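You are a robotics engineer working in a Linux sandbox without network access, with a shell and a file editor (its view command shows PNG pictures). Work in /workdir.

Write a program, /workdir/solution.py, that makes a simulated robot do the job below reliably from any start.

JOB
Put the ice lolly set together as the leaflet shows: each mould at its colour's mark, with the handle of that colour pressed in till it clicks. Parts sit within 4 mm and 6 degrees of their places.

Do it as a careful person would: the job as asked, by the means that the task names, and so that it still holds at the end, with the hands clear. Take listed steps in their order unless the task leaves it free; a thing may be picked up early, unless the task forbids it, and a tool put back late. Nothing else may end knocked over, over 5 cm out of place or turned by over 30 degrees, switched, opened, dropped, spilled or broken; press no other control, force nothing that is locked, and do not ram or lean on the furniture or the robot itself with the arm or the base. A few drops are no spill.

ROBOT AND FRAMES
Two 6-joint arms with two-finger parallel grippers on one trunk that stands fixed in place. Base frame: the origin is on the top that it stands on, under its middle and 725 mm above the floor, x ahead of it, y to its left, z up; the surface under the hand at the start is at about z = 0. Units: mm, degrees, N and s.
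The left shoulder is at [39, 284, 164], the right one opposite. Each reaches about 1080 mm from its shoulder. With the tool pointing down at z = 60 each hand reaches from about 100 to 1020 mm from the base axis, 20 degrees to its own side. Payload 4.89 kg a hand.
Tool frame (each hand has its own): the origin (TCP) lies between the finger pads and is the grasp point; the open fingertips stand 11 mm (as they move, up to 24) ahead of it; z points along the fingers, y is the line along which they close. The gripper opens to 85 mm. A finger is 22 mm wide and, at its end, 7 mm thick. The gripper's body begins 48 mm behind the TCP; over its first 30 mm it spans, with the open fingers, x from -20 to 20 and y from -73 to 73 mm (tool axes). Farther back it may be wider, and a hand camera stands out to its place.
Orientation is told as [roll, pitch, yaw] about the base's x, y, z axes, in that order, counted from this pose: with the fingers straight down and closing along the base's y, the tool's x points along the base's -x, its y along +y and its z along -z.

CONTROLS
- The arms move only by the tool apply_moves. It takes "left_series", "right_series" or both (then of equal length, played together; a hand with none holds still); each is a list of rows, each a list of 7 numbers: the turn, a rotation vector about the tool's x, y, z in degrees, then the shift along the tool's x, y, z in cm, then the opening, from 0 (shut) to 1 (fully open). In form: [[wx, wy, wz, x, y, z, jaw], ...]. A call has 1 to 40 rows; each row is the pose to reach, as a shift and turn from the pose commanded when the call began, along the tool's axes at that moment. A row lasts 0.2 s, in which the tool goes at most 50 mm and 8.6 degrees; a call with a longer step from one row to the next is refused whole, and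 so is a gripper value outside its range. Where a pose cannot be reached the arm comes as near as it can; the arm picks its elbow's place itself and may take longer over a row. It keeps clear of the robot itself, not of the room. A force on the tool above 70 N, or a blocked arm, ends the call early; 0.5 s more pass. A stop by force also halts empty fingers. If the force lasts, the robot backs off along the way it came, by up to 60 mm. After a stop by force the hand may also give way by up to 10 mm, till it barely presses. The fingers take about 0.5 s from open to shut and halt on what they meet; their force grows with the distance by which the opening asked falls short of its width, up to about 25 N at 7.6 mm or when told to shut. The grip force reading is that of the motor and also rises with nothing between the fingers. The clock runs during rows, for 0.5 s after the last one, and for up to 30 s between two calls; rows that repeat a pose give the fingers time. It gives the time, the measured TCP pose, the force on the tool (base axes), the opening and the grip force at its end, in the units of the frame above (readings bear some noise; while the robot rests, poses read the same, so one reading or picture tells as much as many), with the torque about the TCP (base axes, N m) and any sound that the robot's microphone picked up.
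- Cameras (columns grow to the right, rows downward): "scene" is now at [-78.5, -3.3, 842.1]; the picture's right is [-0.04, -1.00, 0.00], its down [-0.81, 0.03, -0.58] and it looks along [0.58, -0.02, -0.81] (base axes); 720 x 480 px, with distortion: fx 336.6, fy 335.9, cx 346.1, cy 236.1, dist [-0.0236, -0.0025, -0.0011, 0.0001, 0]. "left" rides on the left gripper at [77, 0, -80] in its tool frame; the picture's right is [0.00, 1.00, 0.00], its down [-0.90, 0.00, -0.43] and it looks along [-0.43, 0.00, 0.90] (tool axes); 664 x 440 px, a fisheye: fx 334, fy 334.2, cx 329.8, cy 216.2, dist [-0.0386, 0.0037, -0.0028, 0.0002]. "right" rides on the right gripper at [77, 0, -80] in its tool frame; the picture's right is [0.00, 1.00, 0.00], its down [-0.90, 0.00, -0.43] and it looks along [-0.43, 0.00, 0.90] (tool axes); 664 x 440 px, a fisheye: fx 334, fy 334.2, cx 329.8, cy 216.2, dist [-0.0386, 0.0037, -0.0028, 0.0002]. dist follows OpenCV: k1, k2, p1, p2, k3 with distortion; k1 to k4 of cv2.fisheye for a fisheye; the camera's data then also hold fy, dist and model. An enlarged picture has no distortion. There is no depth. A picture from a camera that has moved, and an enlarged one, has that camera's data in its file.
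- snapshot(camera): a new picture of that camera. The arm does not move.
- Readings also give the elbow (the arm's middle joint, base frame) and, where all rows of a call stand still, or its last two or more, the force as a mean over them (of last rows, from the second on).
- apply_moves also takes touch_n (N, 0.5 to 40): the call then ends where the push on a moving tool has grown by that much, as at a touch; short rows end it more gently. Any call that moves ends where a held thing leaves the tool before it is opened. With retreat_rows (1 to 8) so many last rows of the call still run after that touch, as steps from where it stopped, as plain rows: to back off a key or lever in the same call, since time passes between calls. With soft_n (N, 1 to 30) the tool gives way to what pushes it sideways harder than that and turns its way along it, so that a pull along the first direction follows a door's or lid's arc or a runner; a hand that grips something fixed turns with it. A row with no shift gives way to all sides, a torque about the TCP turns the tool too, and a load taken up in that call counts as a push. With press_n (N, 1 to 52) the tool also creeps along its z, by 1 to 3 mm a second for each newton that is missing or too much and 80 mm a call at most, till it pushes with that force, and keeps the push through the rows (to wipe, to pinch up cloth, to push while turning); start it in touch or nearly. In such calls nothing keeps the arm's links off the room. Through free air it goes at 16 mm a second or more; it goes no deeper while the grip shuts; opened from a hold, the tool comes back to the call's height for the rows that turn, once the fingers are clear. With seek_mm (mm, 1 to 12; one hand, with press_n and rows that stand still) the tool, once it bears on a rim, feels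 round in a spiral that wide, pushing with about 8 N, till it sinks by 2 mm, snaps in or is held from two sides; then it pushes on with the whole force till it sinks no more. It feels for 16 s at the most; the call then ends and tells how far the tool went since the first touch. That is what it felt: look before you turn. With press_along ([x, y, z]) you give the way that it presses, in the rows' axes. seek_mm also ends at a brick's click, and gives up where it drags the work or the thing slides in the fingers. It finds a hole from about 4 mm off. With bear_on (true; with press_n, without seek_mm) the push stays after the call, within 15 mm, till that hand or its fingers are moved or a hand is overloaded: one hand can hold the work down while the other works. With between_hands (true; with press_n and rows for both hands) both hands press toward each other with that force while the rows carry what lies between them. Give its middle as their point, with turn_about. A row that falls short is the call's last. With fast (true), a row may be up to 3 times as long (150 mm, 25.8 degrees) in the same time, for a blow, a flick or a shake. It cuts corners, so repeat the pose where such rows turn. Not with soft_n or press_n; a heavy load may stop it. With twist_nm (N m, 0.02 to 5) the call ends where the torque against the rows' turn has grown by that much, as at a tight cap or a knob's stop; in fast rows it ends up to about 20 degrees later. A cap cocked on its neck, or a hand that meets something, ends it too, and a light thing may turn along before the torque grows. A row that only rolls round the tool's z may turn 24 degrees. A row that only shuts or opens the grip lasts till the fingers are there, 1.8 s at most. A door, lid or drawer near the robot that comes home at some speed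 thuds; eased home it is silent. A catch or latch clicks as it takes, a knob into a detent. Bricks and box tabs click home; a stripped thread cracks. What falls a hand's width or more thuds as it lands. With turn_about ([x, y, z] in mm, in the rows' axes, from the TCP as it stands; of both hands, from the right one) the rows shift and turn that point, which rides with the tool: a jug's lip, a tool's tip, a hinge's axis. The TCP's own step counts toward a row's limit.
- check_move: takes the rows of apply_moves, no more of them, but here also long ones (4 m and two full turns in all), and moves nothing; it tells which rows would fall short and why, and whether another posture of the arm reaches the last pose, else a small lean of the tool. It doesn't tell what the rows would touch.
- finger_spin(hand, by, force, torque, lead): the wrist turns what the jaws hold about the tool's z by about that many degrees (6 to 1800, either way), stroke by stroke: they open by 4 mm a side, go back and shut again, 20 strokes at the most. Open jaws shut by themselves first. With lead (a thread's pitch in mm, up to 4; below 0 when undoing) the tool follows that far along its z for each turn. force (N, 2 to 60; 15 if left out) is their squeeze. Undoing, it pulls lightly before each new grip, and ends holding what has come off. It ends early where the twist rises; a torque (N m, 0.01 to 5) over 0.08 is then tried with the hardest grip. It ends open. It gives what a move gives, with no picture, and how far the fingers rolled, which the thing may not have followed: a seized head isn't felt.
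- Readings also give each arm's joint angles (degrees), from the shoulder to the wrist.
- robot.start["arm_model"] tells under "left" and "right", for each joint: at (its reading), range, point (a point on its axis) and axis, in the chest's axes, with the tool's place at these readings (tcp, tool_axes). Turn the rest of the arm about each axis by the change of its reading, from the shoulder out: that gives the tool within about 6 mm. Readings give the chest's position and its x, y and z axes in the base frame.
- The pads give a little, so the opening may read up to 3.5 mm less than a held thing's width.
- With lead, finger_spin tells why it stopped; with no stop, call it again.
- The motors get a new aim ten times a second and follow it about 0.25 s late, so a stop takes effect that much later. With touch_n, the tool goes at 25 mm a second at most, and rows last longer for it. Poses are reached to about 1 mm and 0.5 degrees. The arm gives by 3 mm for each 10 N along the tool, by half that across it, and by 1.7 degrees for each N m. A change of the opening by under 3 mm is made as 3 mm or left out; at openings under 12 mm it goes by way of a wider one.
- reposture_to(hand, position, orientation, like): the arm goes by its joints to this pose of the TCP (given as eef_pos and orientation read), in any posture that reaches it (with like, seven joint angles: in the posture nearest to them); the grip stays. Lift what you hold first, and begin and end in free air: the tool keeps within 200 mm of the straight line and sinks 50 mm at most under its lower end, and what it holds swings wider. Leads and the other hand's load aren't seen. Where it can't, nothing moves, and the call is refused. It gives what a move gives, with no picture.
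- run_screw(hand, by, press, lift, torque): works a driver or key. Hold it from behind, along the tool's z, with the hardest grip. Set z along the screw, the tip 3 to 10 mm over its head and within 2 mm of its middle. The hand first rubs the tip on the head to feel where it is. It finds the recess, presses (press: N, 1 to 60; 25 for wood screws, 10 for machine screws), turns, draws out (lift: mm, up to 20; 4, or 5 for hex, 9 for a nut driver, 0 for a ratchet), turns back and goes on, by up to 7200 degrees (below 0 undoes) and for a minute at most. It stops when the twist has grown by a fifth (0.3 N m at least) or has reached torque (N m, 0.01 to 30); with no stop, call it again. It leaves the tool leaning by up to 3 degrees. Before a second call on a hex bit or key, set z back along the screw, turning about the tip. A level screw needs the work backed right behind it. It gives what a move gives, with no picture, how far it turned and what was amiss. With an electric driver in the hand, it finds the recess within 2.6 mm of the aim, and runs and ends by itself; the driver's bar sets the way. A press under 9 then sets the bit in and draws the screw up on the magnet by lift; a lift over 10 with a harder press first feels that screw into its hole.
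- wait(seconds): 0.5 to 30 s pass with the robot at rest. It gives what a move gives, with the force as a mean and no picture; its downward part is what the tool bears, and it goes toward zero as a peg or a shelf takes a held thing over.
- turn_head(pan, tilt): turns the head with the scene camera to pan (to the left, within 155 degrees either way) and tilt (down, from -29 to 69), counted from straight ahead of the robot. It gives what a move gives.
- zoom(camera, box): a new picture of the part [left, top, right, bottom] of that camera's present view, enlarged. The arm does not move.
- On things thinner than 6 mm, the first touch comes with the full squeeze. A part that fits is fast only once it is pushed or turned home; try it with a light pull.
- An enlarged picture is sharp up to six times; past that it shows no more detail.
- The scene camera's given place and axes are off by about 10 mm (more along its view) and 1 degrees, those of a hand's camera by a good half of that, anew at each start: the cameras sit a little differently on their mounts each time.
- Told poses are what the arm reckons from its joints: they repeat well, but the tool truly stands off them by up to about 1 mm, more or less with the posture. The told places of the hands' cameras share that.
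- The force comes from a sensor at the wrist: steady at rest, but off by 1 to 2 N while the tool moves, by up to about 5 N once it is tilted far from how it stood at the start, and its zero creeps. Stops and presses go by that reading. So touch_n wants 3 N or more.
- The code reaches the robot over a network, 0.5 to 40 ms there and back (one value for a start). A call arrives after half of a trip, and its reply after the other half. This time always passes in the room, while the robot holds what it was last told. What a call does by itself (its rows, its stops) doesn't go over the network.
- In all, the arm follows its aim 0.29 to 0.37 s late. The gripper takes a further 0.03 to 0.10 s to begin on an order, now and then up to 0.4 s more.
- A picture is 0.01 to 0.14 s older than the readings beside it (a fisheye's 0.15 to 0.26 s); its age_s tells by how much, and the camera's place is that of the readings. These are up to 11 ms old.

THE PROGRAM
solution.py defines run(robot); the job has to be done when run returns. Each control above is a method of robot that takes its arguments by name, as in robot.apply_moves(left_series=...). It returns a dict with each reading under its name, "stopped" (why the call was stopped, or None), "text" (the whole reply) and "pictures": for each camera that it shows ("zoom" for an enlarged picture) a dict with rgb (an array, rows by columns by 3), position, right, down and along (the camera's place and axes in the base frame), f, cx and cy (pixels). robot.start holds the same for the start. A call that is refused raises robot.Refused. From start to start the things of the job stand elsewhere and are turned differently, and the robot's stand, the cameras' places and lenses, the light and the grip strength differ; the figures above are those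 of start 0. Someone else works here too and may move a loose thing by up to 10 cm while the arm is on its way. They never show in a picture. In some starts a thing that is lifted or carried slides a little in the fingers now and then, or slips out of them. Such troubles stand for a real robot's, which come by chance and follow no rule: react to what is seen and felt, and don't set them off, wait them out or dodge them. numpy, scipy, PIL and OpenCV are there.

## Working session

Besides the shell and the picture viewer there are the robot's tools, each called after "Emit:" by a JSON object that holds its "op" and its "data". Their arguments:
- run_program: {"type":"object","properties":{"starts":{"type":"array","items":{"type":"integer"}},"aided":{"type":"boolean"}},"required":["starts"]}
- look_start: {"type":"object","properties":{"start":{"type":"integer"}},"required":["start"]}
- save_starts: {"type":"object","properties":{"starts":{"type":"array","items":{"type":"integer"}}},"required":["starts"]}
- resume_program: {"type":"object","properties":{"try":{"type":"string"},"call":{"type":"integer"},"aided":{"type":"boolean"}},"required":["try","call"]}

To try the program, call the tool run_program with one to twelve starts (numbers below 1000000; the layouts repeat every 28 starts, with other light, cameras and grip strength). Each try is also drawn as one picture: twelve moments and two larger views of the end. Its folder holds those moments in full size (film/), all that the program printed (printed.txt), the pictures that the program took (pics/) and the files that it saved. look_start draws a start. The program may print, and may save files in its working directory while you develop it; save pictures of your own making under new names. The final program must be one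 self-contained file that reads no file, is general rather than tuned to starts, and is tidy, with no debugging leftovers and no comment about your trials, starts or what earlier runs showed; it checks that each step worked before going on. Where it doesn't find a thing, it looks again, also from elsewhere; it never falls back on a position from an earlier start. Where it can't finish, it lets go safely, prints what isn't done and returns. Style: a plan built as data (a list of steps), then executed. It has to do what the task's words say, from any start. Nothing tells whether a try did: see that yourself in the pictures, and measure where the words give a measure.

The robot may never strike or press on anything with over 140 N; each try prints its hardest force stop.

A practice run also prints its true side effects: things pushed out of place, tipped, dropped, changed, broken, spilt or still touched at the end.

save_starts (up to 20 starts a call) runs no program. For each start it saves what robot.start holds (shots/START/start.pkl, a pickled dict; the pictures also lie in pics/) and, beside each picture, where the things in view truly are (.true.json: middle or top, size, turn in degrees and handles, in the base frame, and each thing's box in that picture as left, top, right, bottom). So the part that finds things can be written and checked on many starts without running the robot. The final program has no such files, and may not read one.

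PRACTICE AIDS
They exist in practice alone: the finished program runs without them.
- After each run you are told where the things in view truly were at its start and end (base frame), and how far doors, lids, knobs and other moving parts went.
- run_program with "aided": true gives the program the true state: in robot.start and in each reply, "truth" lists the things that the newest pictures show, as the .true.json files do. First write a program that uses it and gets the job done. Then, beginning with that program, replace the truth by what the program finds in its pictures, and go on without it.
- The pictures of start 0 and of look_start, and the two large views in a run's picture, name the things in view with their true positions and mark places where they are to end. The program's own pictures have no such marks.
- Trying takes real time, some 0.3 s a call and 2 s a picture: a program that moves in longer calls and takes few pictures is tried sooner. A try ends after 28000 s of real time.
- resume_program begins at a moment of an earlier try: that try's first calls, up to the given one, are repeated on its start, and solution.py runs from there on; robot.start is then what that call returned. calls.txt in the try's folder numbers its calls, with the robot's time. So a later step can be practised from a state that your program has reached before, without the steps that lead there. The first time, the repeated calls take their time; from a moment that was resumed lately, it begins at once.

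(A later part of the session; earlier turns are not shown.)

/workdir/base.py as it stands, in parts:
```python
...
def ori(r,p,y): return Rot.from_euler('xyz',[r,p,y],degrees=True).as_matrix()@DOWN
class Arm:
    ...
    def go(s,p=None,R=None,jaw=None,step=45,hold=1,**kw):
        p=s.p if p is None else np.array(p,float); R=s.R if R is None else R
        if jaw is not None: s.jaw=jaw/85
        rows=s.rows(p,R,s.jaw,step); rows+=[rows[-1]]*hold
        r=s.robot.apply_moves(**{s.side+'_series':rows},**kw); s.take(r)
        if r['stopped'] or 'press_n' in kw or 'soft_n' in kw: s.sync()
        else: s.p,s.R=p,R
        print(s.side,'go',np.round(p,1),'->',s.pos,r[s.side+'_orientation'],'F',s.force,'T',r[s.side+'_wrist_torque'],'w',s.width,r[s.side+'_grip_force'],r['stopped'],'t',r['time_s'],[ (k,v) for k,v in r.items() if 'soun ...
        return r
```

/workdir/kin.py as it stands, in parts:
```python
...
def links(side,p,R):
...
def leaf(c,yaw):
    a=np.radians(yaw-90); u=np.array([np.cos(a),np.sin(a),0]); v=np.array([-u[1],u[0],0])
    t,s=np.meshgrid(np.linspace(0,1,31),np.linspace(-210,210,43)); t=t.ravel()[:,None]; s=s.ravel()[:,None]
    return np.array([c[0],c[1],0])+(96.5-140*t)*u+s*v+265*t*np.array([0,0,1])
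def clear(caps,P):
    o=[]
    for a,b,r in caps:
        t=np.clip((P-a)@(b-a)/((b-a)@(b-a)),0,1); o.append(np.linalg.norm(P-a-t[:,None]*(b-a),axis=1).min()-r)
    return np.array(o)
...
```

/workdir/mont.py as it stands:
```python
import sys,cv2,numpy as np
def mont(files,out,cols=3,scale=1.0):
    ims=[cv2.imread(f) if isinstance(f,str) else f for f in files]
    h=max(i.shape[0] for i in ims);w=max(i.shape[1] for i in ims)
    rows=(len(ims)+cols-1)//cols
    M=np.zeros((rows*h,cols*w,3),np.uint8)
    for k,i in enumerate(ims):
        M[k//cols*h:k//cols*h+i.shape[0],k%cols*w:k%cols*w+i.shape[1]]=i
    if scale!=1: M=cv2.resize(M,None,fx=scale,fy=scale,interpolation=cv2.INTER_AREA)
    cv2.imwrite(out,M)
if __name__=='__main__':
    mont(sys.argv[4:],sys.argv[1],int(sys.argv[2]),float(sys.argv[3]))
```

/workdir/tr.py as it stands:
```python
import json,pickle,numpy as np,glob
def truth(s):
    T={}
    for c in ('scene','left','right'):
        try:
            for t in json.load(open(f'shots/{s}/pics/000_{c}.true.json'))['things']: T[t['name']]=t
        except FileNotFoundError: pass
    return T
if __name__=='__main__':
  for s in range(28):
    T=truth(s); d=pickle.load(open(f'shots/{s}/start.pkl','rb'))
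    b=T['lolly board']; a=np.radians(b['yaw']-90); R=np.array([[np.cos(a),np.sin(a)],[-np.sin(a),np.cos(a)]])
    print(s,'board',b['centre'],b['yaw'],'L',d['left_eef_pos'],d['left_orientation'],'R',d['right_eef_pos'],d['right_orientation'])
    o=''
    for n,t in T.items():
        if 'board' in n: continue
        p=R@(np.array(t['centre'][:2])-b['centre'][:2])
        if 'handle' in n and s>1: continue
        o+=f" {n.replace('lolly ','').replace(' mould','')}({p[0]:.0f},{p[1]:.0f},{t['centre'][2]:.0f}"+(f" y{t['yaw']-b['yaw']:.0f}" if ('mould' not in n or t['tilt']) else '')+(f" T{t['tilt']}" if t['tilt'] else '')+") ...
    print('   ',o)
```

View /workdir/m.png

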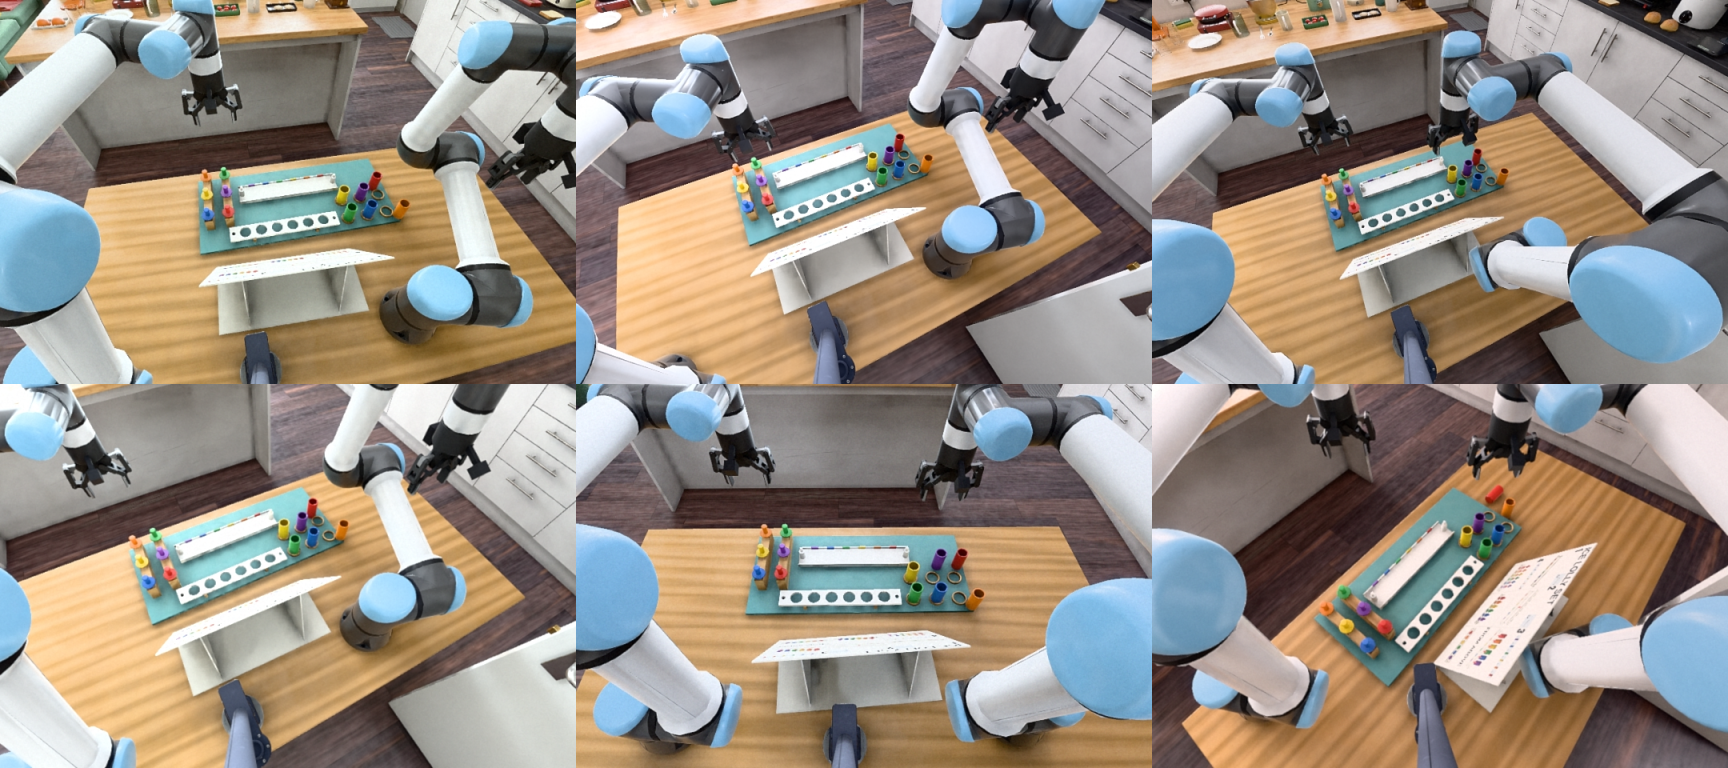

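```bash
cd /workdir; cat > meas.py <<'E'
import numpy as np, cv2, pickle
from scipy.spatial.transform import Rotation as Rot
from scipy.optimize import least_squares
from scipy.ndimage import map_coordinates
class View:
    def __init__(s,p):
        s.rgb=p['rgb']; s.R0=np.array([p['right'],p['down'],p['along']]).T; s.C0=np.array(p['position'],float); s.f0=p['f']; s.c=np.array([p['cx'],p['cy']]); s.fix(np.zeros(7))
    def fix(s,e): s.R=s.R0@Rot.from_rotvec(e[3:6],degrees=True).as_matrix(); s.C=s.C0+s.R0@e[:3]; s.f=s.f0*(1+e[6]/100); return s
    def proj(s,P):
        q=(P-s.C)@s.R; return s.c+s.f*q[...,:2]/np.maximum(q[...,2:],1e-3)
    def plane(s,o,u,v,w,h,res):
        a,b=np.meshgrid(np.arange(-w/2,w/2,res),np.arange(-h/2,h/2,res)); P=np.array(o)+a[...,None]*np.array(u)+b[...,None]*np.array(v)
        m=s.proj(P).astype(np.float32); return cv2.remap(s.rgb,m[...,0],m[...,1],cv2.INTER_CUBIC)[...,::-1].copy()
    def ray(s,px): return s.R@np.append((np.array(px)-s.c)/s.f,1)
def frame_pts(g):
    pitch,r,e,r2,L,W=g; P=[];N=[]
    t=np.linspace(0,2*np.pi,36,endpoint=False); c=np.c_[np.cos(t),np.sin(t)]
    for k in range(6): P.append(c*r+[0,(k-2.5)*pitch]); N.append(-c)
    for s in(-1,1):
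        P.append(c[::3]*r2+[0,s*e]); N.append(-c[::3])
        y=np.linspace(-172,172,60); P.append(np.c_[0*y+s*W,y]); N.append(np.tile([s,0],(60,1)))
        x=np.linspace(-20,20,12); P.append(np.c_[x,0*x+s*L]); N.append(np.tile([0,s],(12,1)))
    return np.vstack(P),np.vstack(N)
if __name__=='__main__':
    np.set_printoptions(precision=2,suppress=True,linewidth=200)
    D=pickle.load(open('runs/004_start0/out.pkl','rb'))
    for i,d in enumerate(D): print(i,d['side'],d['box'],d['pic']['f'],d['pic']['cx'],d['pic']['cy'],d['pic']['rgb'].shape)
    V=[View(D[i]['pic']) for i in (1,3,4,5,6,7,8)]
    x=np.r_[np.zeros(7),390,10,0,0,50,18.5,166,5.5,180,25,0]
    def world(x,P,z):
        a=np.radians(x[9]); R=np.array([[np.cos(a),-np.sin(a)],[np.sin(a),np.cos(a)]]); return np.c_[P@R.T+x[7:9],z+x[10]]
    for reach in (14,10,6,4,3,3):
        obs=[]
        for v in V:
            v.fix(x[:7]); P,N=frame_pts(x[11:17]); z=np.where(((v.C[:2]-x[7:9]-P)*N).sum(1)>0,26,34.)
            a=v.proj(world(x,P,z)); T=v.proj(world(x,P+.1*np.c_[-N[:,1],N[:,0]],z))-a; n=np.c_[T[:,1],-T[:,0]]; n/=np.linalg.norm(n,axis=1)[:,None]
            n*=np.sign(((v.proj(world(x,P+.1*N,z))-a)*n).sum(1))[:,None]
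            s=np.arange(-reach-2,reach+2.01,.25); q=a[:,None]+s[None,:,None]*n[:,None]
            im=cv2.GaussianBlur(v.rgb.astype(np.float32),(0,0),.7); 
            pr=np.stack([map_coordinates(im[...,c],[q[...,1],q[...,0]],order=1,cval=np.nan) for c in range(3)],-1)
            g=pr[:,:-16,0]*0+pr[:,5:-11,0]-pr[:,11:-5,0]; o=pr[:,16:]; i=pr[:,:-16]
            teal=(o[...,1]-o[...,0])/(o[...,1]+o[...,0]+10)>.1
            g2=np.nan_to_num(g); k=(g2*teal).argmax(1); ar=np.arange(len(k)); ok=(g2[ar,k]>15)&teal[ar,k]&(k>0)&(k<g.shape[1]-1); k=np.clip(k,1,g.shape[1]-2)
            ok&=(g2[ar,k]>=g2[ar,k-1])&(g2[ar,k]>=g2[ar,k+1])
            d=s[8:-8][k]; obs.append((ok,z,a+d[:,None]*n,n))
        def res(x,pri=True):
            P,N=frame_pts(x[11:17]); r=[(((v.fix(x[:7]).proj(world(x,P,z))-m)*n).sum(1)+x[17])[ok] for v,(ok,z,m,n) in zip(V,obs)]
            return np.concatenate(r+[x[:7]*.01]) if pri else r
        x=least_squares(res,x,loss='cauchy',f_scale=reach/8).x
        print(reach,x,[f"{len(r)}:{np.median(abs(r)):.2f}" for r in res(x,False)])
    np.save('cal0.npy',x[:7])
E
python3 meas.py
```

```text
0 right None 334.0 329.8 216.2 (440, 664, 3)
1 right [62, 0, 602, 358] 225.3 326.0 393.1 (664, 664, 3)
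2 right None 334.0 329.8 216.2 (440, 664, 3)
3 right [112, 0, 552, 290] 328.7 326.6 451.0 (664, 664, 3)
4 right [112, 0, 552, 290] 328.7 326.6 451.0 (664, 664, 3)
5 right [112, 0, 552, 290] 328.7 326.6 451.0 (664, 664, 3)
6 right [112, 0, 552, 290] 328.7 326.6 451.0 (664, 664, 3)
7 right [112, 0, 552, 290] 328.7 326.6 451.0 (664, 664, 3)
8 right [62, 0, 602, 358] 225.3 326.0 393.1 (664, 664, 3)
9 right [112, 0, 552, 290] 328.7 326.6 451.0 (664, 664, 3)
10 right [112, 0, 552, 290] 328.7 326.6 451.0 (664, 664, 3)
11 right [180, 180, 480, 380] 612.1 331.3 186.7 (664, 664, 3)
12 left [112, 0, 552, 290] 328.7 326.6 451.0 (664, 664, 3)
13 left None 334.0 329.8 216.2 (440, 664, 3)
14 left None 334.0 329.8 216.2 (440, 664, 3)
15 left None 334.0 329.8 216.2 (440, 664, 3)
16 left [180, 100, 480, 400] 593.5 331.3 246.2 (664, 664, 3)
17 right None 334.0 329.8 216.2 (440, 664, 3)
18 right [230, 60, 430, 260] 978.4 331.2 524.2 (664, 664, 3)
14 [ -6.43  -0.69  -2.75   0.01  -0.3   -0.3    0.81 390.27  10.68  -0.06  -0.86  51.92  17.33 168.05   4.82 180.3   25.13  -0.17] ['335:0.42', '230:0.58', '187:0.36', '297:0.48', '276:0.38', '305:0.49', '327:0.44']
10 [ -6.5   -0.62  -1.98   0.01  -0.3   -0.27   0.27 390.26  10.72  -0.09  -0.5   52.04  18.43 168.29   5.74 180.11  24.97   0.05] ['358:0.26', '266:0.22', '279:0.20', '359:0.15', '343:0.19', '367:0.15', '368:0.26']
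6 [ -6.48  -0.62  -1.92   0.01  -0.31  -0.28   0.24 390.26  10.7   -0.09  -0.49  52.04  18.44 168.27   5.77 180.09  24.95   0.07] ['356:0.20', '263:0.21', '279:0.20', '351:0.19', '332:0.19', '360:0.18', '364:0.27']
4 [ -6.46  -0.65  -1.9    0.    -0.31  -0.28   0.23 390.25  10.71  -0.09  -0.51  52.04  18.45 168.28   5.79 180.09  24.94   0.09] ['351:0.17', '264:0.19', '277:0.18', '347:0.17', '330:0.17', '357:0.17', '360:0.22']
3 [ -6.43  -0.66  -1.86   0.    -0.32  -0.28   0.21 390.25  10.71  -0.09  -0.53  52.04  18.46 168.27   5.8  180.11  24.93   0.1 ] ['347:0.16', '263:0.18', '277:0.16', '347:0.15', '329:0.15', '355:0.15', '360:0.25']
3 [ -6.42  -0.68  -1.9   -0.    -0.32  -0.28   0.25 390.24  10.72  -0.09  -0.56  52.04  18.46 168.3    5.79 180.1   24.92   0.11] ['347:0.15', '263:0.16', '277:0.15', '346:0.14', '329:0.13', '355:0.14', '360:0.15']
```

```bash
cd /workdir; cat > meas2.py <<'E'
from meas import *
from mont import mont
e=np.load('cal0.npy')
D=pickle.load(open('runs/004_start0/out.pkl','rb')); D5=pickle.load(open('runs/005_start0/out.pkl','rb'))
V=lambda d:View(d['pic']).fix(e)
def grid(im,w,h,res,step,ox,oy,sx=1,sy=1):
    for a in np.arange(-w/2,w/2,step):
        x=int(round((a+w/2)/res)); im[::6,x]=(255,0,255); cv2.putText(im,f"{ox+sx*a:.0f}",(x+1,12),0,.4,(0,0,255))
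    for a in np.arange(-h/2,h/2,step):
        y=int(round((a+h/2)/res)); im[y,::6]=(255,0,255); cv2.putText(im,f"{oy+sy*a:.0f}",(1,y-1),0,.4,(0,0,255))
    return im
X,Y,Z=np.eye(3); I=[]
I.append(grid(V(D[18]).plane([550.2,133.5,40],X,-Z,80,80,.125),80,80,.125,5,0,40,1,-1))
I.append(grid(V(D[18]).plane([550.2,145.5,30],X,-Z,80,80,.125),80,80,.125,5,0,30,1,-1))
I.append(grid(V(D[11]).plane([550.2,145.5,30],X,-Z,80,80,.125),80,80,.125,5,0,30,1,-1))
I.append(grid(V(D5[1]).plane([559.8,60,186],X,-Z,80,80,.125),80,80,.125,5,0,30,1,-1))
I.append(grid(V(D5[1]).plane([530.2,185.5,87],X,-Z,80,80,.125),80,80,.125,5,0,65,1,-1))
I.append(grid(V(D[9]).plane([465.2,-209.5,84],Y,X,60,60,.09375),60,60,.09375,5,0,0))
print([t for t in D5[1]['truth'] if 'red lolly h' in t['name']])
mont(I,'m.png',3)
E
python3 meas2.py
```

```text
[{'name': 'red lolly handle', 'centre': [560.0, 60.0, 198.0], 'size': [39.0, 39.0, 84.0], 'yaw': 90.0, 'tilt': 1, 'foot_top_z': [156.0, 240.0]}]
```

View /workdir/m.png

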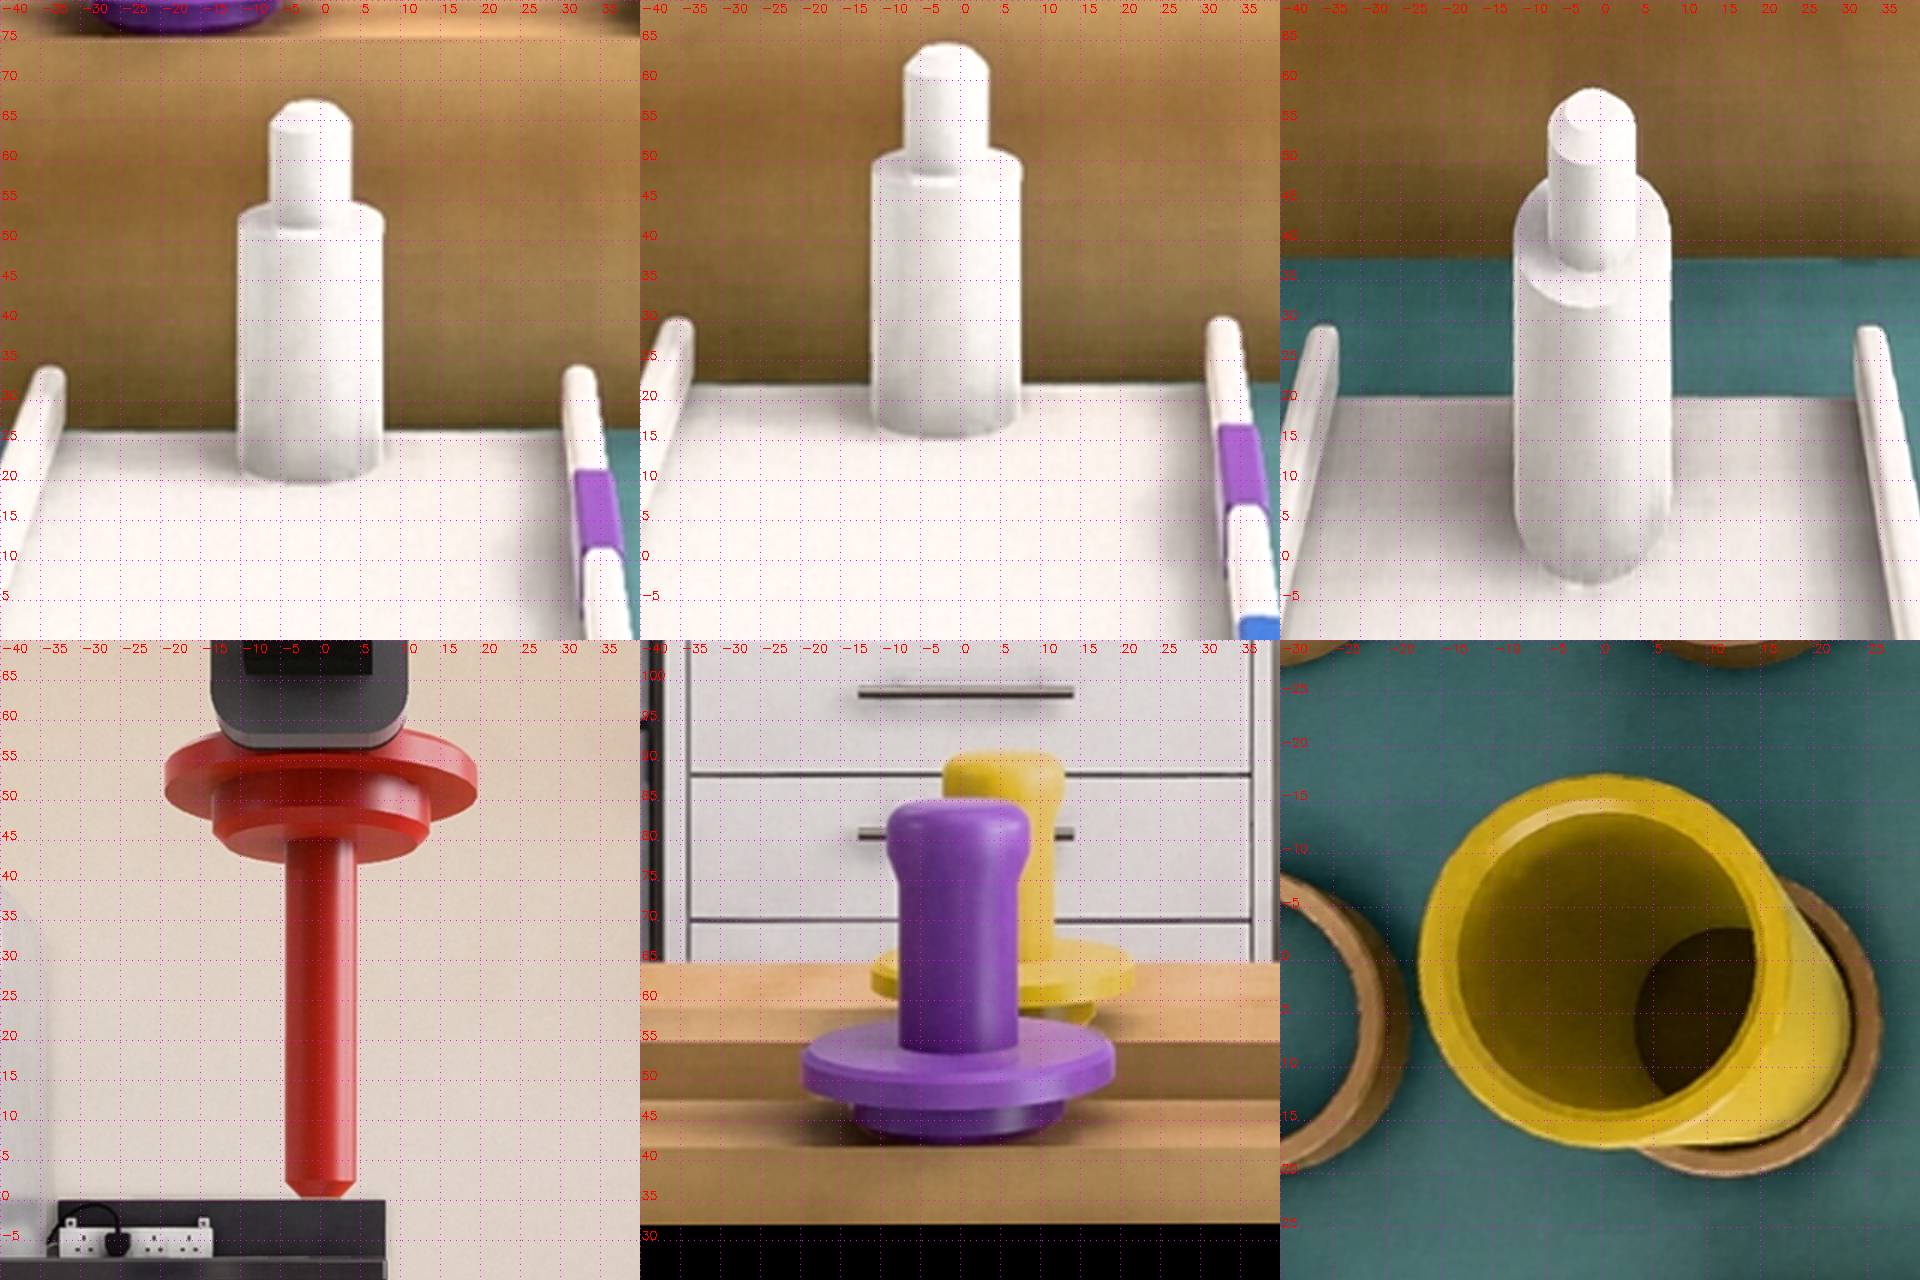

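```bash
cd /workdir; cat > meas3.py <<'E'
from meas import *
import json
from mont import mont
from tr import truth
np.set_printoptions(precision=1,suppress=True,linewidth=200)
e=np.load('cal0.npy')
p=json.load(open('runs/003_start0/pics/004_zoom.json')); p['rgb']=None; v=View(p).fix(e)
px=663-(np.array([[131,373],[95,1030],[1101,1005],[1010,293]])-.5)/2
def cor(x): return Rot.from_rotvec(x[3:6]).apply(np.array([[0,210,0],[0,210,x[6]],[0,-210,x[6]],[0,-210,0]]))+x[:3]
r=least_squares(lambda x:(v.proj(cor(x))-px).ravel(),[290,-20,0,0,-.5,0,297]); print(r.x,r.fun,cor(r.x),np.degrees(r.x[3:6]))
I=[]
for s in (0,7,6,26,13,14):
    d=pickle.load(open(f'shots/{s}/start.pkl','rb')); p=d['pictures']['scene']; T=truth(s)
    K=np.array([[p['f'],0,p['cx']],[0,p['fy'],p['cy']],[0,0,1]]); R=np.array([p['right'],p['down'],p['along']])
    im=cv2.resize(p['rgb'][...,::-1],None,fx=2,fy=2,interpolation=cv2.INTER_CUBIC)
    def dr(t,Q,col):
        a=t['yaw']-90; P=Rot.from_euler('z',a,degrees=True).apply(Q)+[*t['centre'][:2],0]
        q=cv2.projectPoints((P-p['position'])@R.T,np.zeros(3),np.zeros(3),K,p['dist'])[0][:,0]*2+.5
        for a in q: cv2.circle(im,tuple(np.int32(a*16)),40,col,-1,16,4)
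        return q
    dr(T['lolly frame'],[[25,180,34],[25,-180,34],[-25,-180,34],[-25,180,34]],(0,0,255))
    q=dr(T['lolly leaflet'],[[96.5,210,3],[96.5,-210,3],[-43,-210,265],[-43,210,265],[-96.5,210,3],[-96.5,-210,3]],(255,0,255))
    c=np.int32(q.mean(0)); I.append(im[max(0,c[1]-300):c[1]+200,c[0]-330:c[0]+330])
mont(I,'m.png',3)
E
python3 meas3.py
```

```text
[294.6 -15.6   3.8   0.   -0.5   0.1 301.1] [ 0.  0. -0.  0. -0. -0.  0. -0.] [[ 269.5  192.9    2.9]
 [ 118.5  175.9  262.7]
 [ 168.6 -241.1  264.6]
 [ 319.7 -224.1    4.8]] [  1.6 -30.3   6.8]
```

View /workdir/m.png

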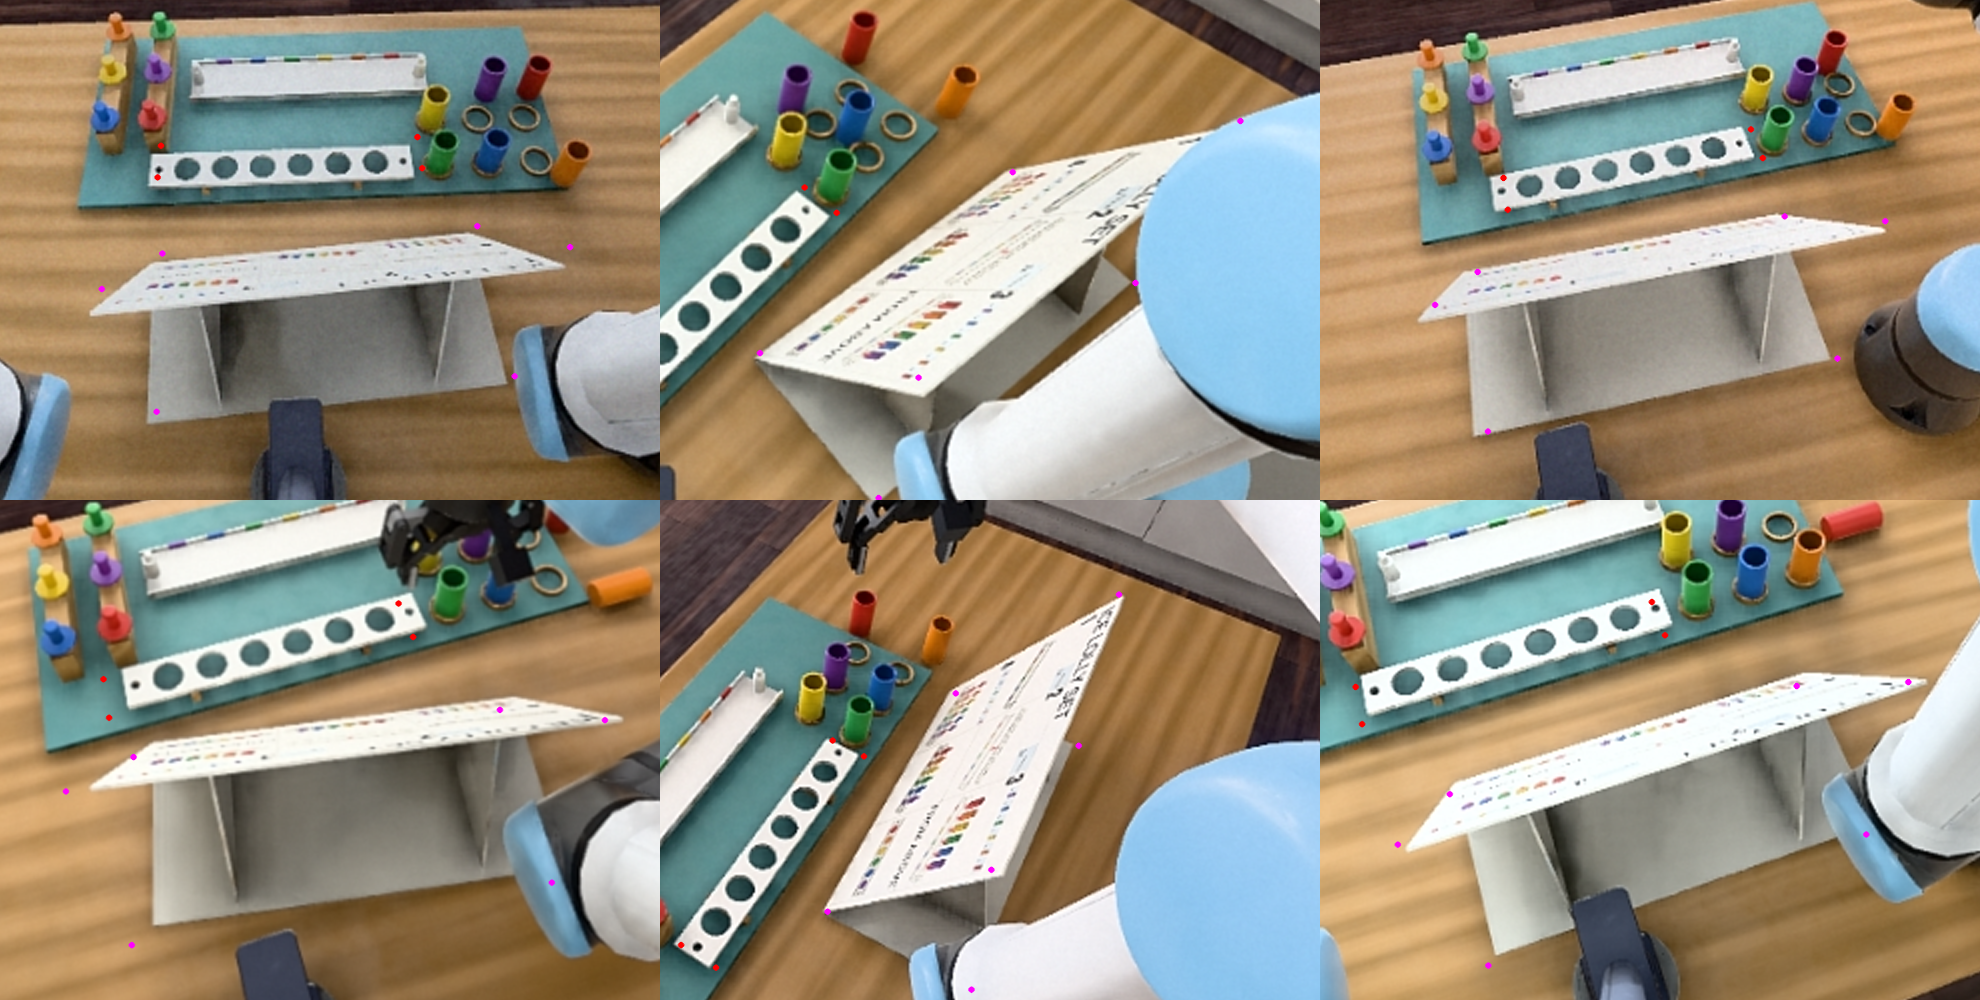

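```bash
cd /workdir; sed -i 's/96.5-140\*t/96.5-153*t/' kin.py; python3 kin.py | head -10; grep -n -i "lean\|hardest" runs/005_start0/printed.txt | head
```

```text
(np.float64(18.976411260763697), np.float64(47.20929609107721), np.float64(48.58472527446554)) [-20. 130. 222. 487. 461. 287. 336.] [-41. 103. 243. 507. 480. 305. 354.]
(np.float64(0.970795966559017), np.float64(18.379599787836185), np.float64(118.40977111152046)) [ 11.  75. 234. 232. 188. 287. 275.] [  1.  62. 246. 245. 201. 297. 287.]
(np.float64(-12.953550275080481), np.float64(12.405060596886088), np.float64(117.64431077405189)) [  1.  45. 270. 288. 258. 278. 278.] [ -5.  33. 279. 302. 272. 291. 291.]
(np.float64(35.418257690482015), np.float64(34.620386147570166), np.float64(75.79627324599254)) [ 33. 131. 225. 319. 282. 301. 268.]
(np.float64(33.850360548231414), np.float64(32.92512750232112), np.float64(84.20173101835022)) [ 33. 129. 226. 290. 253. 274. 240.]
(np.float64(43.027608786210365), np.float64(21.95417147755184), np.float64(96.40191577400184)) [ 85. 141. 207. 193. 160. 168. 135.]
(np.float64(29.285441877734158), np.float64(24.036078862251102), np.float64(84.47958354106484)) [ 46. 122. 248. 333. 304. 253. 246.]
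(np.float64(-5.716548320558478), np.float64(11.209852492675694), np.float64(117.20119977955454)) [  3.  48. 264. 282. 242. 294. 297.]
(np.float64(23.19216534741561), np.float64(19.847847676302223), np.float64(94.52278896802824)) [ 70. 125. 285. 325. 286. 312. 278.]
(np.float64(23.19216534741561), np.float64(16.69568298350889), np.float64(87.94549021568217)) [ 77. 125. 301. 360. 322. 347. 313.]
```

Emit:
{"op": "save_starts", "data": {"starts": [72,100,128]}}

```text
shots/72: start.pkl, pics/000_scene.true.json, pics/000_right.true.json, pics/000_left.true.json
shots/100: start.pkl, pics/000_scene.true.json, pics/000_right.true.json, pics/000_left.true.json
shots/128: start.pkl, pics/000_scene.true.json, pics/000_right.true.json, pics/000_left.true.json
```

```bash
cd /workdir; cat >> tr.py <<'E'
def layout(k):
    import os
    T={}
    for s in range(k%28,300,28):
        if os.path.isdir(f'/workdir/shots/{s}'): T.update(truth(s))
    return T
E
sed -i "s#f'shots/{s}/pics#f'/workdir/shots/{s}/pics#" tr.py
cat > kin2.py <<'E'
from kin import *
from tr import layout
for s in range(28):
    T=layout(s)
    if 'lolly leaflet' not in T: print(s,'none'); continue
    b=T['lolly stand']; a=np.radians(b['yaw']-90); Rz=np.array([[np.cos(a),-np.sin(a),0],[np.sin(a),np.cos(a),0],[0,0,1]]); c=np.array([*b['centre'][:2],0])
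    P=leaf(T['lolly leaflet']['centre'],T['lolly leaflet']['yaw']); o=[]
    for n,side,p in [('red','right',np.array(T['red lolly mould']['centre'])+[0,0,20]),('or','right',np.array(T['orange lolly mould']['centre'])+[0,0,20]),('slotR','right',c+Rz@[0,-130,95]),('slotL','left',c+Rz@[0,-130,122])]:
        r=[max(clear(links(side,p,ori(0,t,y))['caps'],P).min() for y in range(0,360,15)) for t in (0,15,30,45)]
        o.append(n+' '+' '.join(f'{v:4.0f}' for v in r))
    print(f'{s:2d}',' | '.join(o))
E
python3 kin2.py 2>&1 | grep -v -i "warn\|arc"
```

```text
 0 red    1   10   17   18 | or   12   32   40   43 | slotR   28   42   50   50 | slotL   32   53   61  nan
 1 red  -51  -46  -45  -48 | or  -38  -31  -28  -29 | slotR    9   21   28   26 | slotL  270  278  292  295
 2 red  -19   -4    5    8 | or   -4   16   29   29 | slotR   37   51   60   61 | slotL  106  128  135  nan
 3 red    0   16   28   33 | or   28   47   53   53 | slotR   37   52   60   61 | slotL   47   68   76  nan
 4 red   44   60   68   69 | or   27   44   52   54 | slotR   65   79   87   85 | slotL   46   66   73  nan
 5 red  -27  -20  -17  -20 | or  -27  -20  -17  -18 | slotR   29   42   49   48 | slotL  265  275  287  293
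 6 red  -54  -40  -30  -27 | or  -52  -44  -18   11 | slotR   -8    7   17   20 | slotL  -11  nan  nan  nan
 7 red  -32  -24  -21  -25 | or  -29  -22  -18  -19 | slotR   28   41   48   47 | slotL  271  280  292  298
 8 red  -22   -7    2    4 | or   17   37   49   54 | slotR   43   57   66   68 | slotL   94  118  125  nan
 9 red  -12   -5    1   16 | or  -12   -6   10   35 | slotR   -6    4   11   11 | slotL   18   44   55  nan
10 red  -17   -3    6    8 | or  -31  -17   -6   -3 | slotR   37   52   61   64 | slotL   62  107  nan  nan
11 red   -2   13   23   26 | or  -15    6   20   23 | slotR   38   52   61   62 | slotL  104  130  132  nan
12 red   19   35   44   47 | or   50   63   67   76 | slotR   59   74   82   80 | slotL   40   60   67  nan
13 red  -50  -38  -30  -26 | or  -48  -44  -37  -35 | slotR   24   37   46   49 | slotL  259  268  281  nan
14 red  -51  -46  -35  -24 | or  -14    6   21   26 | slotR   -3   11   21   23 | slotL   71   91   98  nan
15 red  -52  -43  -35  -33 | or    2   23   34   39 | slotR   13   27   36   39 | slotL  102  124  131  nan
16 red   -1    9   19   36 | or   18   38   47   50 | slotR   39   53   61   62 | slotL   23   48   59  nan
17 red  -26  -20  -18  -22 | or  -29  -24  -23  -26 | slotR   28   40   47   45 | slotL  255  264  277  283
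18 red  -16  -10   -9  -15 | or   -8   -2    0   -3 | slotR   36   47   54   51 | slotL  237  246  259  265
19 red  -48  -41  -38  -40 | or  -48  -41  -37  -37 | slotR    8   21   28   27 | slotL  287  296  309  315
20 red  -21   -4    7   10 | or  -32  -10    6    9 | slotR   17   31   40   43 | slotL  113  136  144  nan
21 red  -51  -45  -45  -49 | or  -44  -39  -37  -42 | slotR    2   13   19   18 | slotL  279  288  299  nan
22 red   16   20   21   30 | or   16   20   25   42 | slotR   35   48   54   54 | slotL   64   87   98  nan
23 red   -5    4   17   38 | or   -5   15   40   68 | slotR   16   31   39   41 | slotL   -1   33  nan  nan
24 red  -24  -16  -12  -15 | or  -30  -23  -19  -20 | slotR   19   31   39   37 | slotL  268  277  290  293
25 red  -27  -19  -19  -11 | or  -22  -16    6   33 | slotR   -6    8   18   20 | slotL   15   52  nan  nan
26 red  -51  -50  -49  -39 | or  -56  -34    2   37 | slotR  -17   -2    8   12 | slotL   47   90  nan  nan
27 red  -16  -10   -8  -10 | or   -0    9   15   14 | slotR   34   46   53   51 | slotL  250  258  272  277
```

```bash
cd /workdir; sed -i "s/\[ (k,v) for k,v in r.items() if 'sound' in k\]/[l for l in r['text'].split('\\\\n') if not l.startswith(('left_','right_','time_s','chest','head','right joints','left joints'))]/" base.py
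cat base.py > solution.py; cat >> solution.py <<'E'
def run(robot):
    L=Arm(robot,'left'); R=Arm(robot,'right'); out=[]
    def z(a,box=None,show=()):
        side=a if isinstance(a,str) else a.side
        r=robot.zoom(camera=side,box=box) if box else robot.snapshot(camera=side)
        out.append(dict(pic=list(r['pictures'].values())[0],side=side,truth=r.get('truth'),box=box,L=(L.pos,L.rot),R=(R.pos,R.rot)))
        for t in r['truth']:
            if any(s in t['name'] for s in show): print('   ',t['name'],t['centre'],t['yaw'],t['tilt'])
    b=np.radians(30); d=np.array([.5,0,-.866]); zt=np.cos(b)*d+np.sin(b)*np.array([0,1,0]); y=np.array([-.866,0,-.5]); G=np.c_[np.cross(y,zt),y,zt]
    p=np.array([168-56.5,-150,263])+d*5
    R.go([400,-200,400]); L.go([330,260,400],ori(0,50,40)); z(L)
    R.go(p-zt*60+[80,0,50],G,jaw=35); R.go(p-zt*60); print(R.r['right_joint angles']); z('scene',show=['leaf']); z(R)
    R.go(p,step=10); R.go(jaw=0,hold=3); z('scene',show=['leaf'])
    for k in range(1,5): R.go(p+[0,28*k,0],step=8,hold=0)
    z('scene',show=['leaf']); z(R); z(L);  print(R.r['right_joint angles'])
    R.go(p,step=8); R.go(jaw=35,hold=2); R.go(p-zt*60,step=15); z('scene',show=['leaf'])
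    R.go(p-zt*60+[80,0,50]); R.go([400,-150,400],ori(0,0,0)); L.go([500,300,300],ori(0,0,0))
    R.go([390,10,120],jaw=75); R.go([390,10,42],step=15); R.go(jaw=0,hold=3); R.go([390,10,100],step=15); z(R,[112,0,552,350],['frame'])
    R.go([550,-35,100],step=25); R.go([550,-35,82],step=10); z(R,None,['frame']); z(R,[0,100,220,320]); z(R,[444,100,664,320])
    R.go([550,-35,62],step=5,touch_n=6); z(R,None,['frame'])
    R.go(jaw=65,hold=2); R.go([550,-35,150],step=20); z(R,[180,20,480,320],['frame'])
    R.go([465,-210,170],jaw=55); z(R,[180,20,480,320]); R.go([465,-210,78],step=15); R.go(jaw=0,hold=3); R.go([465,-210,160],step=15); z(R,[180,140,480,440],['yellow lolly m'])
    R.go([550,-61,160],ori(0,0,90),step=25); R.go([550,-61,134],step=10); z(R,[180,140,480,440],['yellow lolly m']); R.go([550,-61,80],step=5,touch_n=6); z(R,[180,140,480,440],['yellow lolly m'])
    R.go(jaw=50,hold=2); R.go([550,-61,160],step=20); z(R,[180,100,480,400],['yellow lolly m']); R.go([450,-250,300],ori(0,0,0))
    L.go([530,250,160],jaw=40); L.go([530,250,102],step=15); L.go(jaw=0,hold=3); L.go([530,250,195],step=15); z(L,[180,140,480,440],['yellow lolly h'])
    L.go([550,-61,195],step=30); L.go([550,-61,180],step=10); z(L,[180,140,480,440],['yellow lolly']); L.go([550,-61,140],step=10); z(L,[180,140,480,440],['yellow lolly'])
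    L.go([550,-61,115],step=5,touch_n=5); z(L,[180,140,480,440],['yellow lolly'])
    for f in (10,20,30,40,50):
        L.go(hold=7,press_n=f); z(L,[180,140,480,440],['yellow lolly'])
    L.go(L.p+[0,0,25],step=5); z(L,[180,140,480,440],['yellow lolly'])
    L.go(L.p-[0,0,30],step=5,touch_n=4); L.go(jaw=40,hold=2); L.go(L.p+[0,0,60],step=15);  z(L,[180,100,480,400],['yellow lolly','frame'])
    pickle.dump(out,open('out.pkl','wb'))
E
```

```text
(no output)
```

Emit:
{"op": "run_program", "data": {"starts": [14], "aided": true}}

```text
start 14: the program ran to its end; ended at 107 s after 82 calls; force stops 0; side effects: utility door leaf was changed; pressed on utility door leaf with the arm or base; picture: runs/008_start14/film.png
truly, at the start (base frame, mm): lolly frame middle [390.0, 10.0, 30.0], turned 90.0 degrees; red lolly mould middle [443.0, -441.0, 17.0], turned 0.0 degrees; orange lolly mould middle [390.0, -350.0, 48.0], turned 90.0 degrees; yellow lolly mould middle [465.0, -210.0, 48.0], turned 90.0 degrees; green lolly mould middle [390.0, -210.0, 48.0], turned 90.0 degrees; blue lolly mould middle [390.0, -280.0, 48.0], turned 90.0 degrees; purple lolly mould middle [465.0, -280.0, 48.0], turned 90.0 degrees; red lolly handle middle [450.0, 185.0, 64.0], turned 90.0 degrees; orange lolly handle middle [610.0, 250.0, 64.0], turned 90.0 degrees; yellow lolly handle middle [530.0, 250.0, 64.0], turned 90.0 degrees; green lolly handle middle [610.0, 185.0, 64.0], turned 90.0 degrees; blue lolly handle middle [450.0, 250.0, 64.0], turned 90.0 degrees; purple lolly handle middle [530.0, 185.0, 64.0], turned 90.0 degrees; lolly stand middle [550.0, -35.0, 39.0], turned 90.0 degrees; lolly board middle [500.0, -50.0, 33.0], turned 90.0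 degrees; lolly leaflet middle [168.0, -92.0, 133.0], turned 90.0 degrees
truly, at the end (base frame, mm): lolly frame middle [393.0, 8.0, 30.0], turned 89.0 degrees; red lolly mould middle [443.0, -441.0, 17.0], turned 0.0 degrees; orange lolly mould middle [390.0, -350.0, 48.0], turned 90.0 degrees; yellow lolly mould middle [550.0, -70.0, 58.0], turned 164.0 degrees; green lolly mould middle [390.0, -210.0, 48.0], turned 90.0 degrees; blue lolly mould middle [390.0, -280.0, 48.0], turned 90.0 degrees; purple lolly mould middle [465.0, -280.0, 48.0], turned 90.0 degrees; red lolly handle middle [450.0, 185.0, 64.0], turned 90.0 degrees; orange lolly handle middle [610.0, 250.0, 64.0], turned 90.0 degrees; yellow lolly handle middle [551.0, -60.0, 92.0], turned 90.0 degrees; green lolly handle middle [610.0, 185.0, 64.0], turned 90.0 degrees; blue lolly handle middle [450.0, 250.0, 64.0], turned 90.0 degrees; purple lolly handle middle [530.0, 185.0, 64.0], turned 90.0 degrees; lolly stand middle [550.0, -35.0, 39.0], turned 90.0 degrees; lolly board middle [500.0, -50.0, 33.0], turned 90.0 degrees; lolly leaflet middle [150.0, -101.0, 133.0], turned 91.0 degrees
hardest press of base, trunk or arm so far: 316 N', 'stops so far: 9']
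    yellow lolly mould [551.0, -71.0, 58.0] 164.0 1
    yellow lolly handle [552.0, -61.0, 92.0] 90.0 1
left go [552.8 -60.7 129.2] -> [552.5 -60.8 127.6] [-0.6, -0.6, 0.2] F [-1.6  0.3 31.4] T [-0.13, 0.03, 0.0] w 17.6 35.8 None t 96.2 ['hardest press of base, trunk or arm so far: 316 N', 'stops so far: 9']
    yellow lolly mould [551.0, -71.0, 58.0] 164.0 1
    yellow lolly handle [552.0, -61.0, 92.0] 90.0 1
left go [552.5 -60.8 127.6] -> [553.3 -60.9 127.5] [-0.5, -0.5, 0.2] F [-3.   1.6 41.4] T [-0.19, 0.22, 0.0] w 17.6 35.4 None t 98.5 ['hardest press of base, trunk or arm so far: 316 N', 'stops so far: 9']
    yellow lolly mould [552.0, -71.0, 58.0] 164.0 1
    yellow lolly handle [553.0, -61.0, 91.0] 90.0 1
left go [553.3 -60.9 127.5] -> [553.6 -61.  127.3] [-0.6, -0.8, 0.2] F [-2.   2.1 48.4] T [-0.1, 0.2, -0.01] w 17.6 35.9 None t 100.9 ['hardest press of base, trunk or arm so far: 316 N', 'stops so far: 9']
    yellow lolly mould [552.0, -72.0, 58.0] 164.0 1
    yellow lolly handle [553.0, -61.0, 91.0] 90.0 1
left go [553.6 -61.  152.3] -> [551.1 -59.9 128.1] [0.0, -0.1, 0.2] F [ 0.1 -0.2  0.5] T [-0.04, -0.02, 0.0] w 17.6 35.7 None t 103.0 ['hardest press of base, trunk or arm so far: 316 N', 'stops so far: 9']
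    yellow lolly mould [550.0, -70.0, 58.0] 164.0 0
    yellow lolly handle [551.0, -60.0, 92.0] 90.0 0
left go [553.6 -61.  122.3] -> [551.4 -60.  128.1] [0.1, -0.1, 0.2] F [-0.1  0.   1.3] T [-0.02, -0.03, 0.01] w 17.6 36.2 stopped in row 2 (left hand): the force on the tool changed by as much as was asked; the commanded pose now lies on the row's line, as far along as the tool got t 104.0 ['hardest press of base, trunk or arm so far: 316 N', 'stops so far: 9', "stopped in row 2 (left hand): the force on the tool changed by as much as was asked; the commanded pose now lies on the row's line, as far along as the tool got"]
left go [551.4 -60.  128.1] -> [551.3 -60.  128. ] [0.1, -0.1, 0.2] F [0.  0.2 0. ] T [-0.03, -0.01, 0.0] w 40.4 0.0 None t 105.4 ['hardest press of base, trunk or arm so far: 316 N', 'stops so far: 9']
left go [551.4 -60.  188.1] -> [551.3 -59.9 187.8] [0.1, -0.1, 0.2] F [ 0.2  0.6 -0.8] T [-0.09, 0.04, 0.01] w 40.4 0.1 None t 107.1 ['hardest press of base, trunk or arm so far: 316 N', 'stops so far: 9']
    lolly frame [393.0, 8.0, 30.0] 89.0 0
    yellow lolly mould [550.0, -70.0, 58.0] 164.0 0
    yellow lolly handle [551.0, -60.0, 92.0] 90.0 0
```

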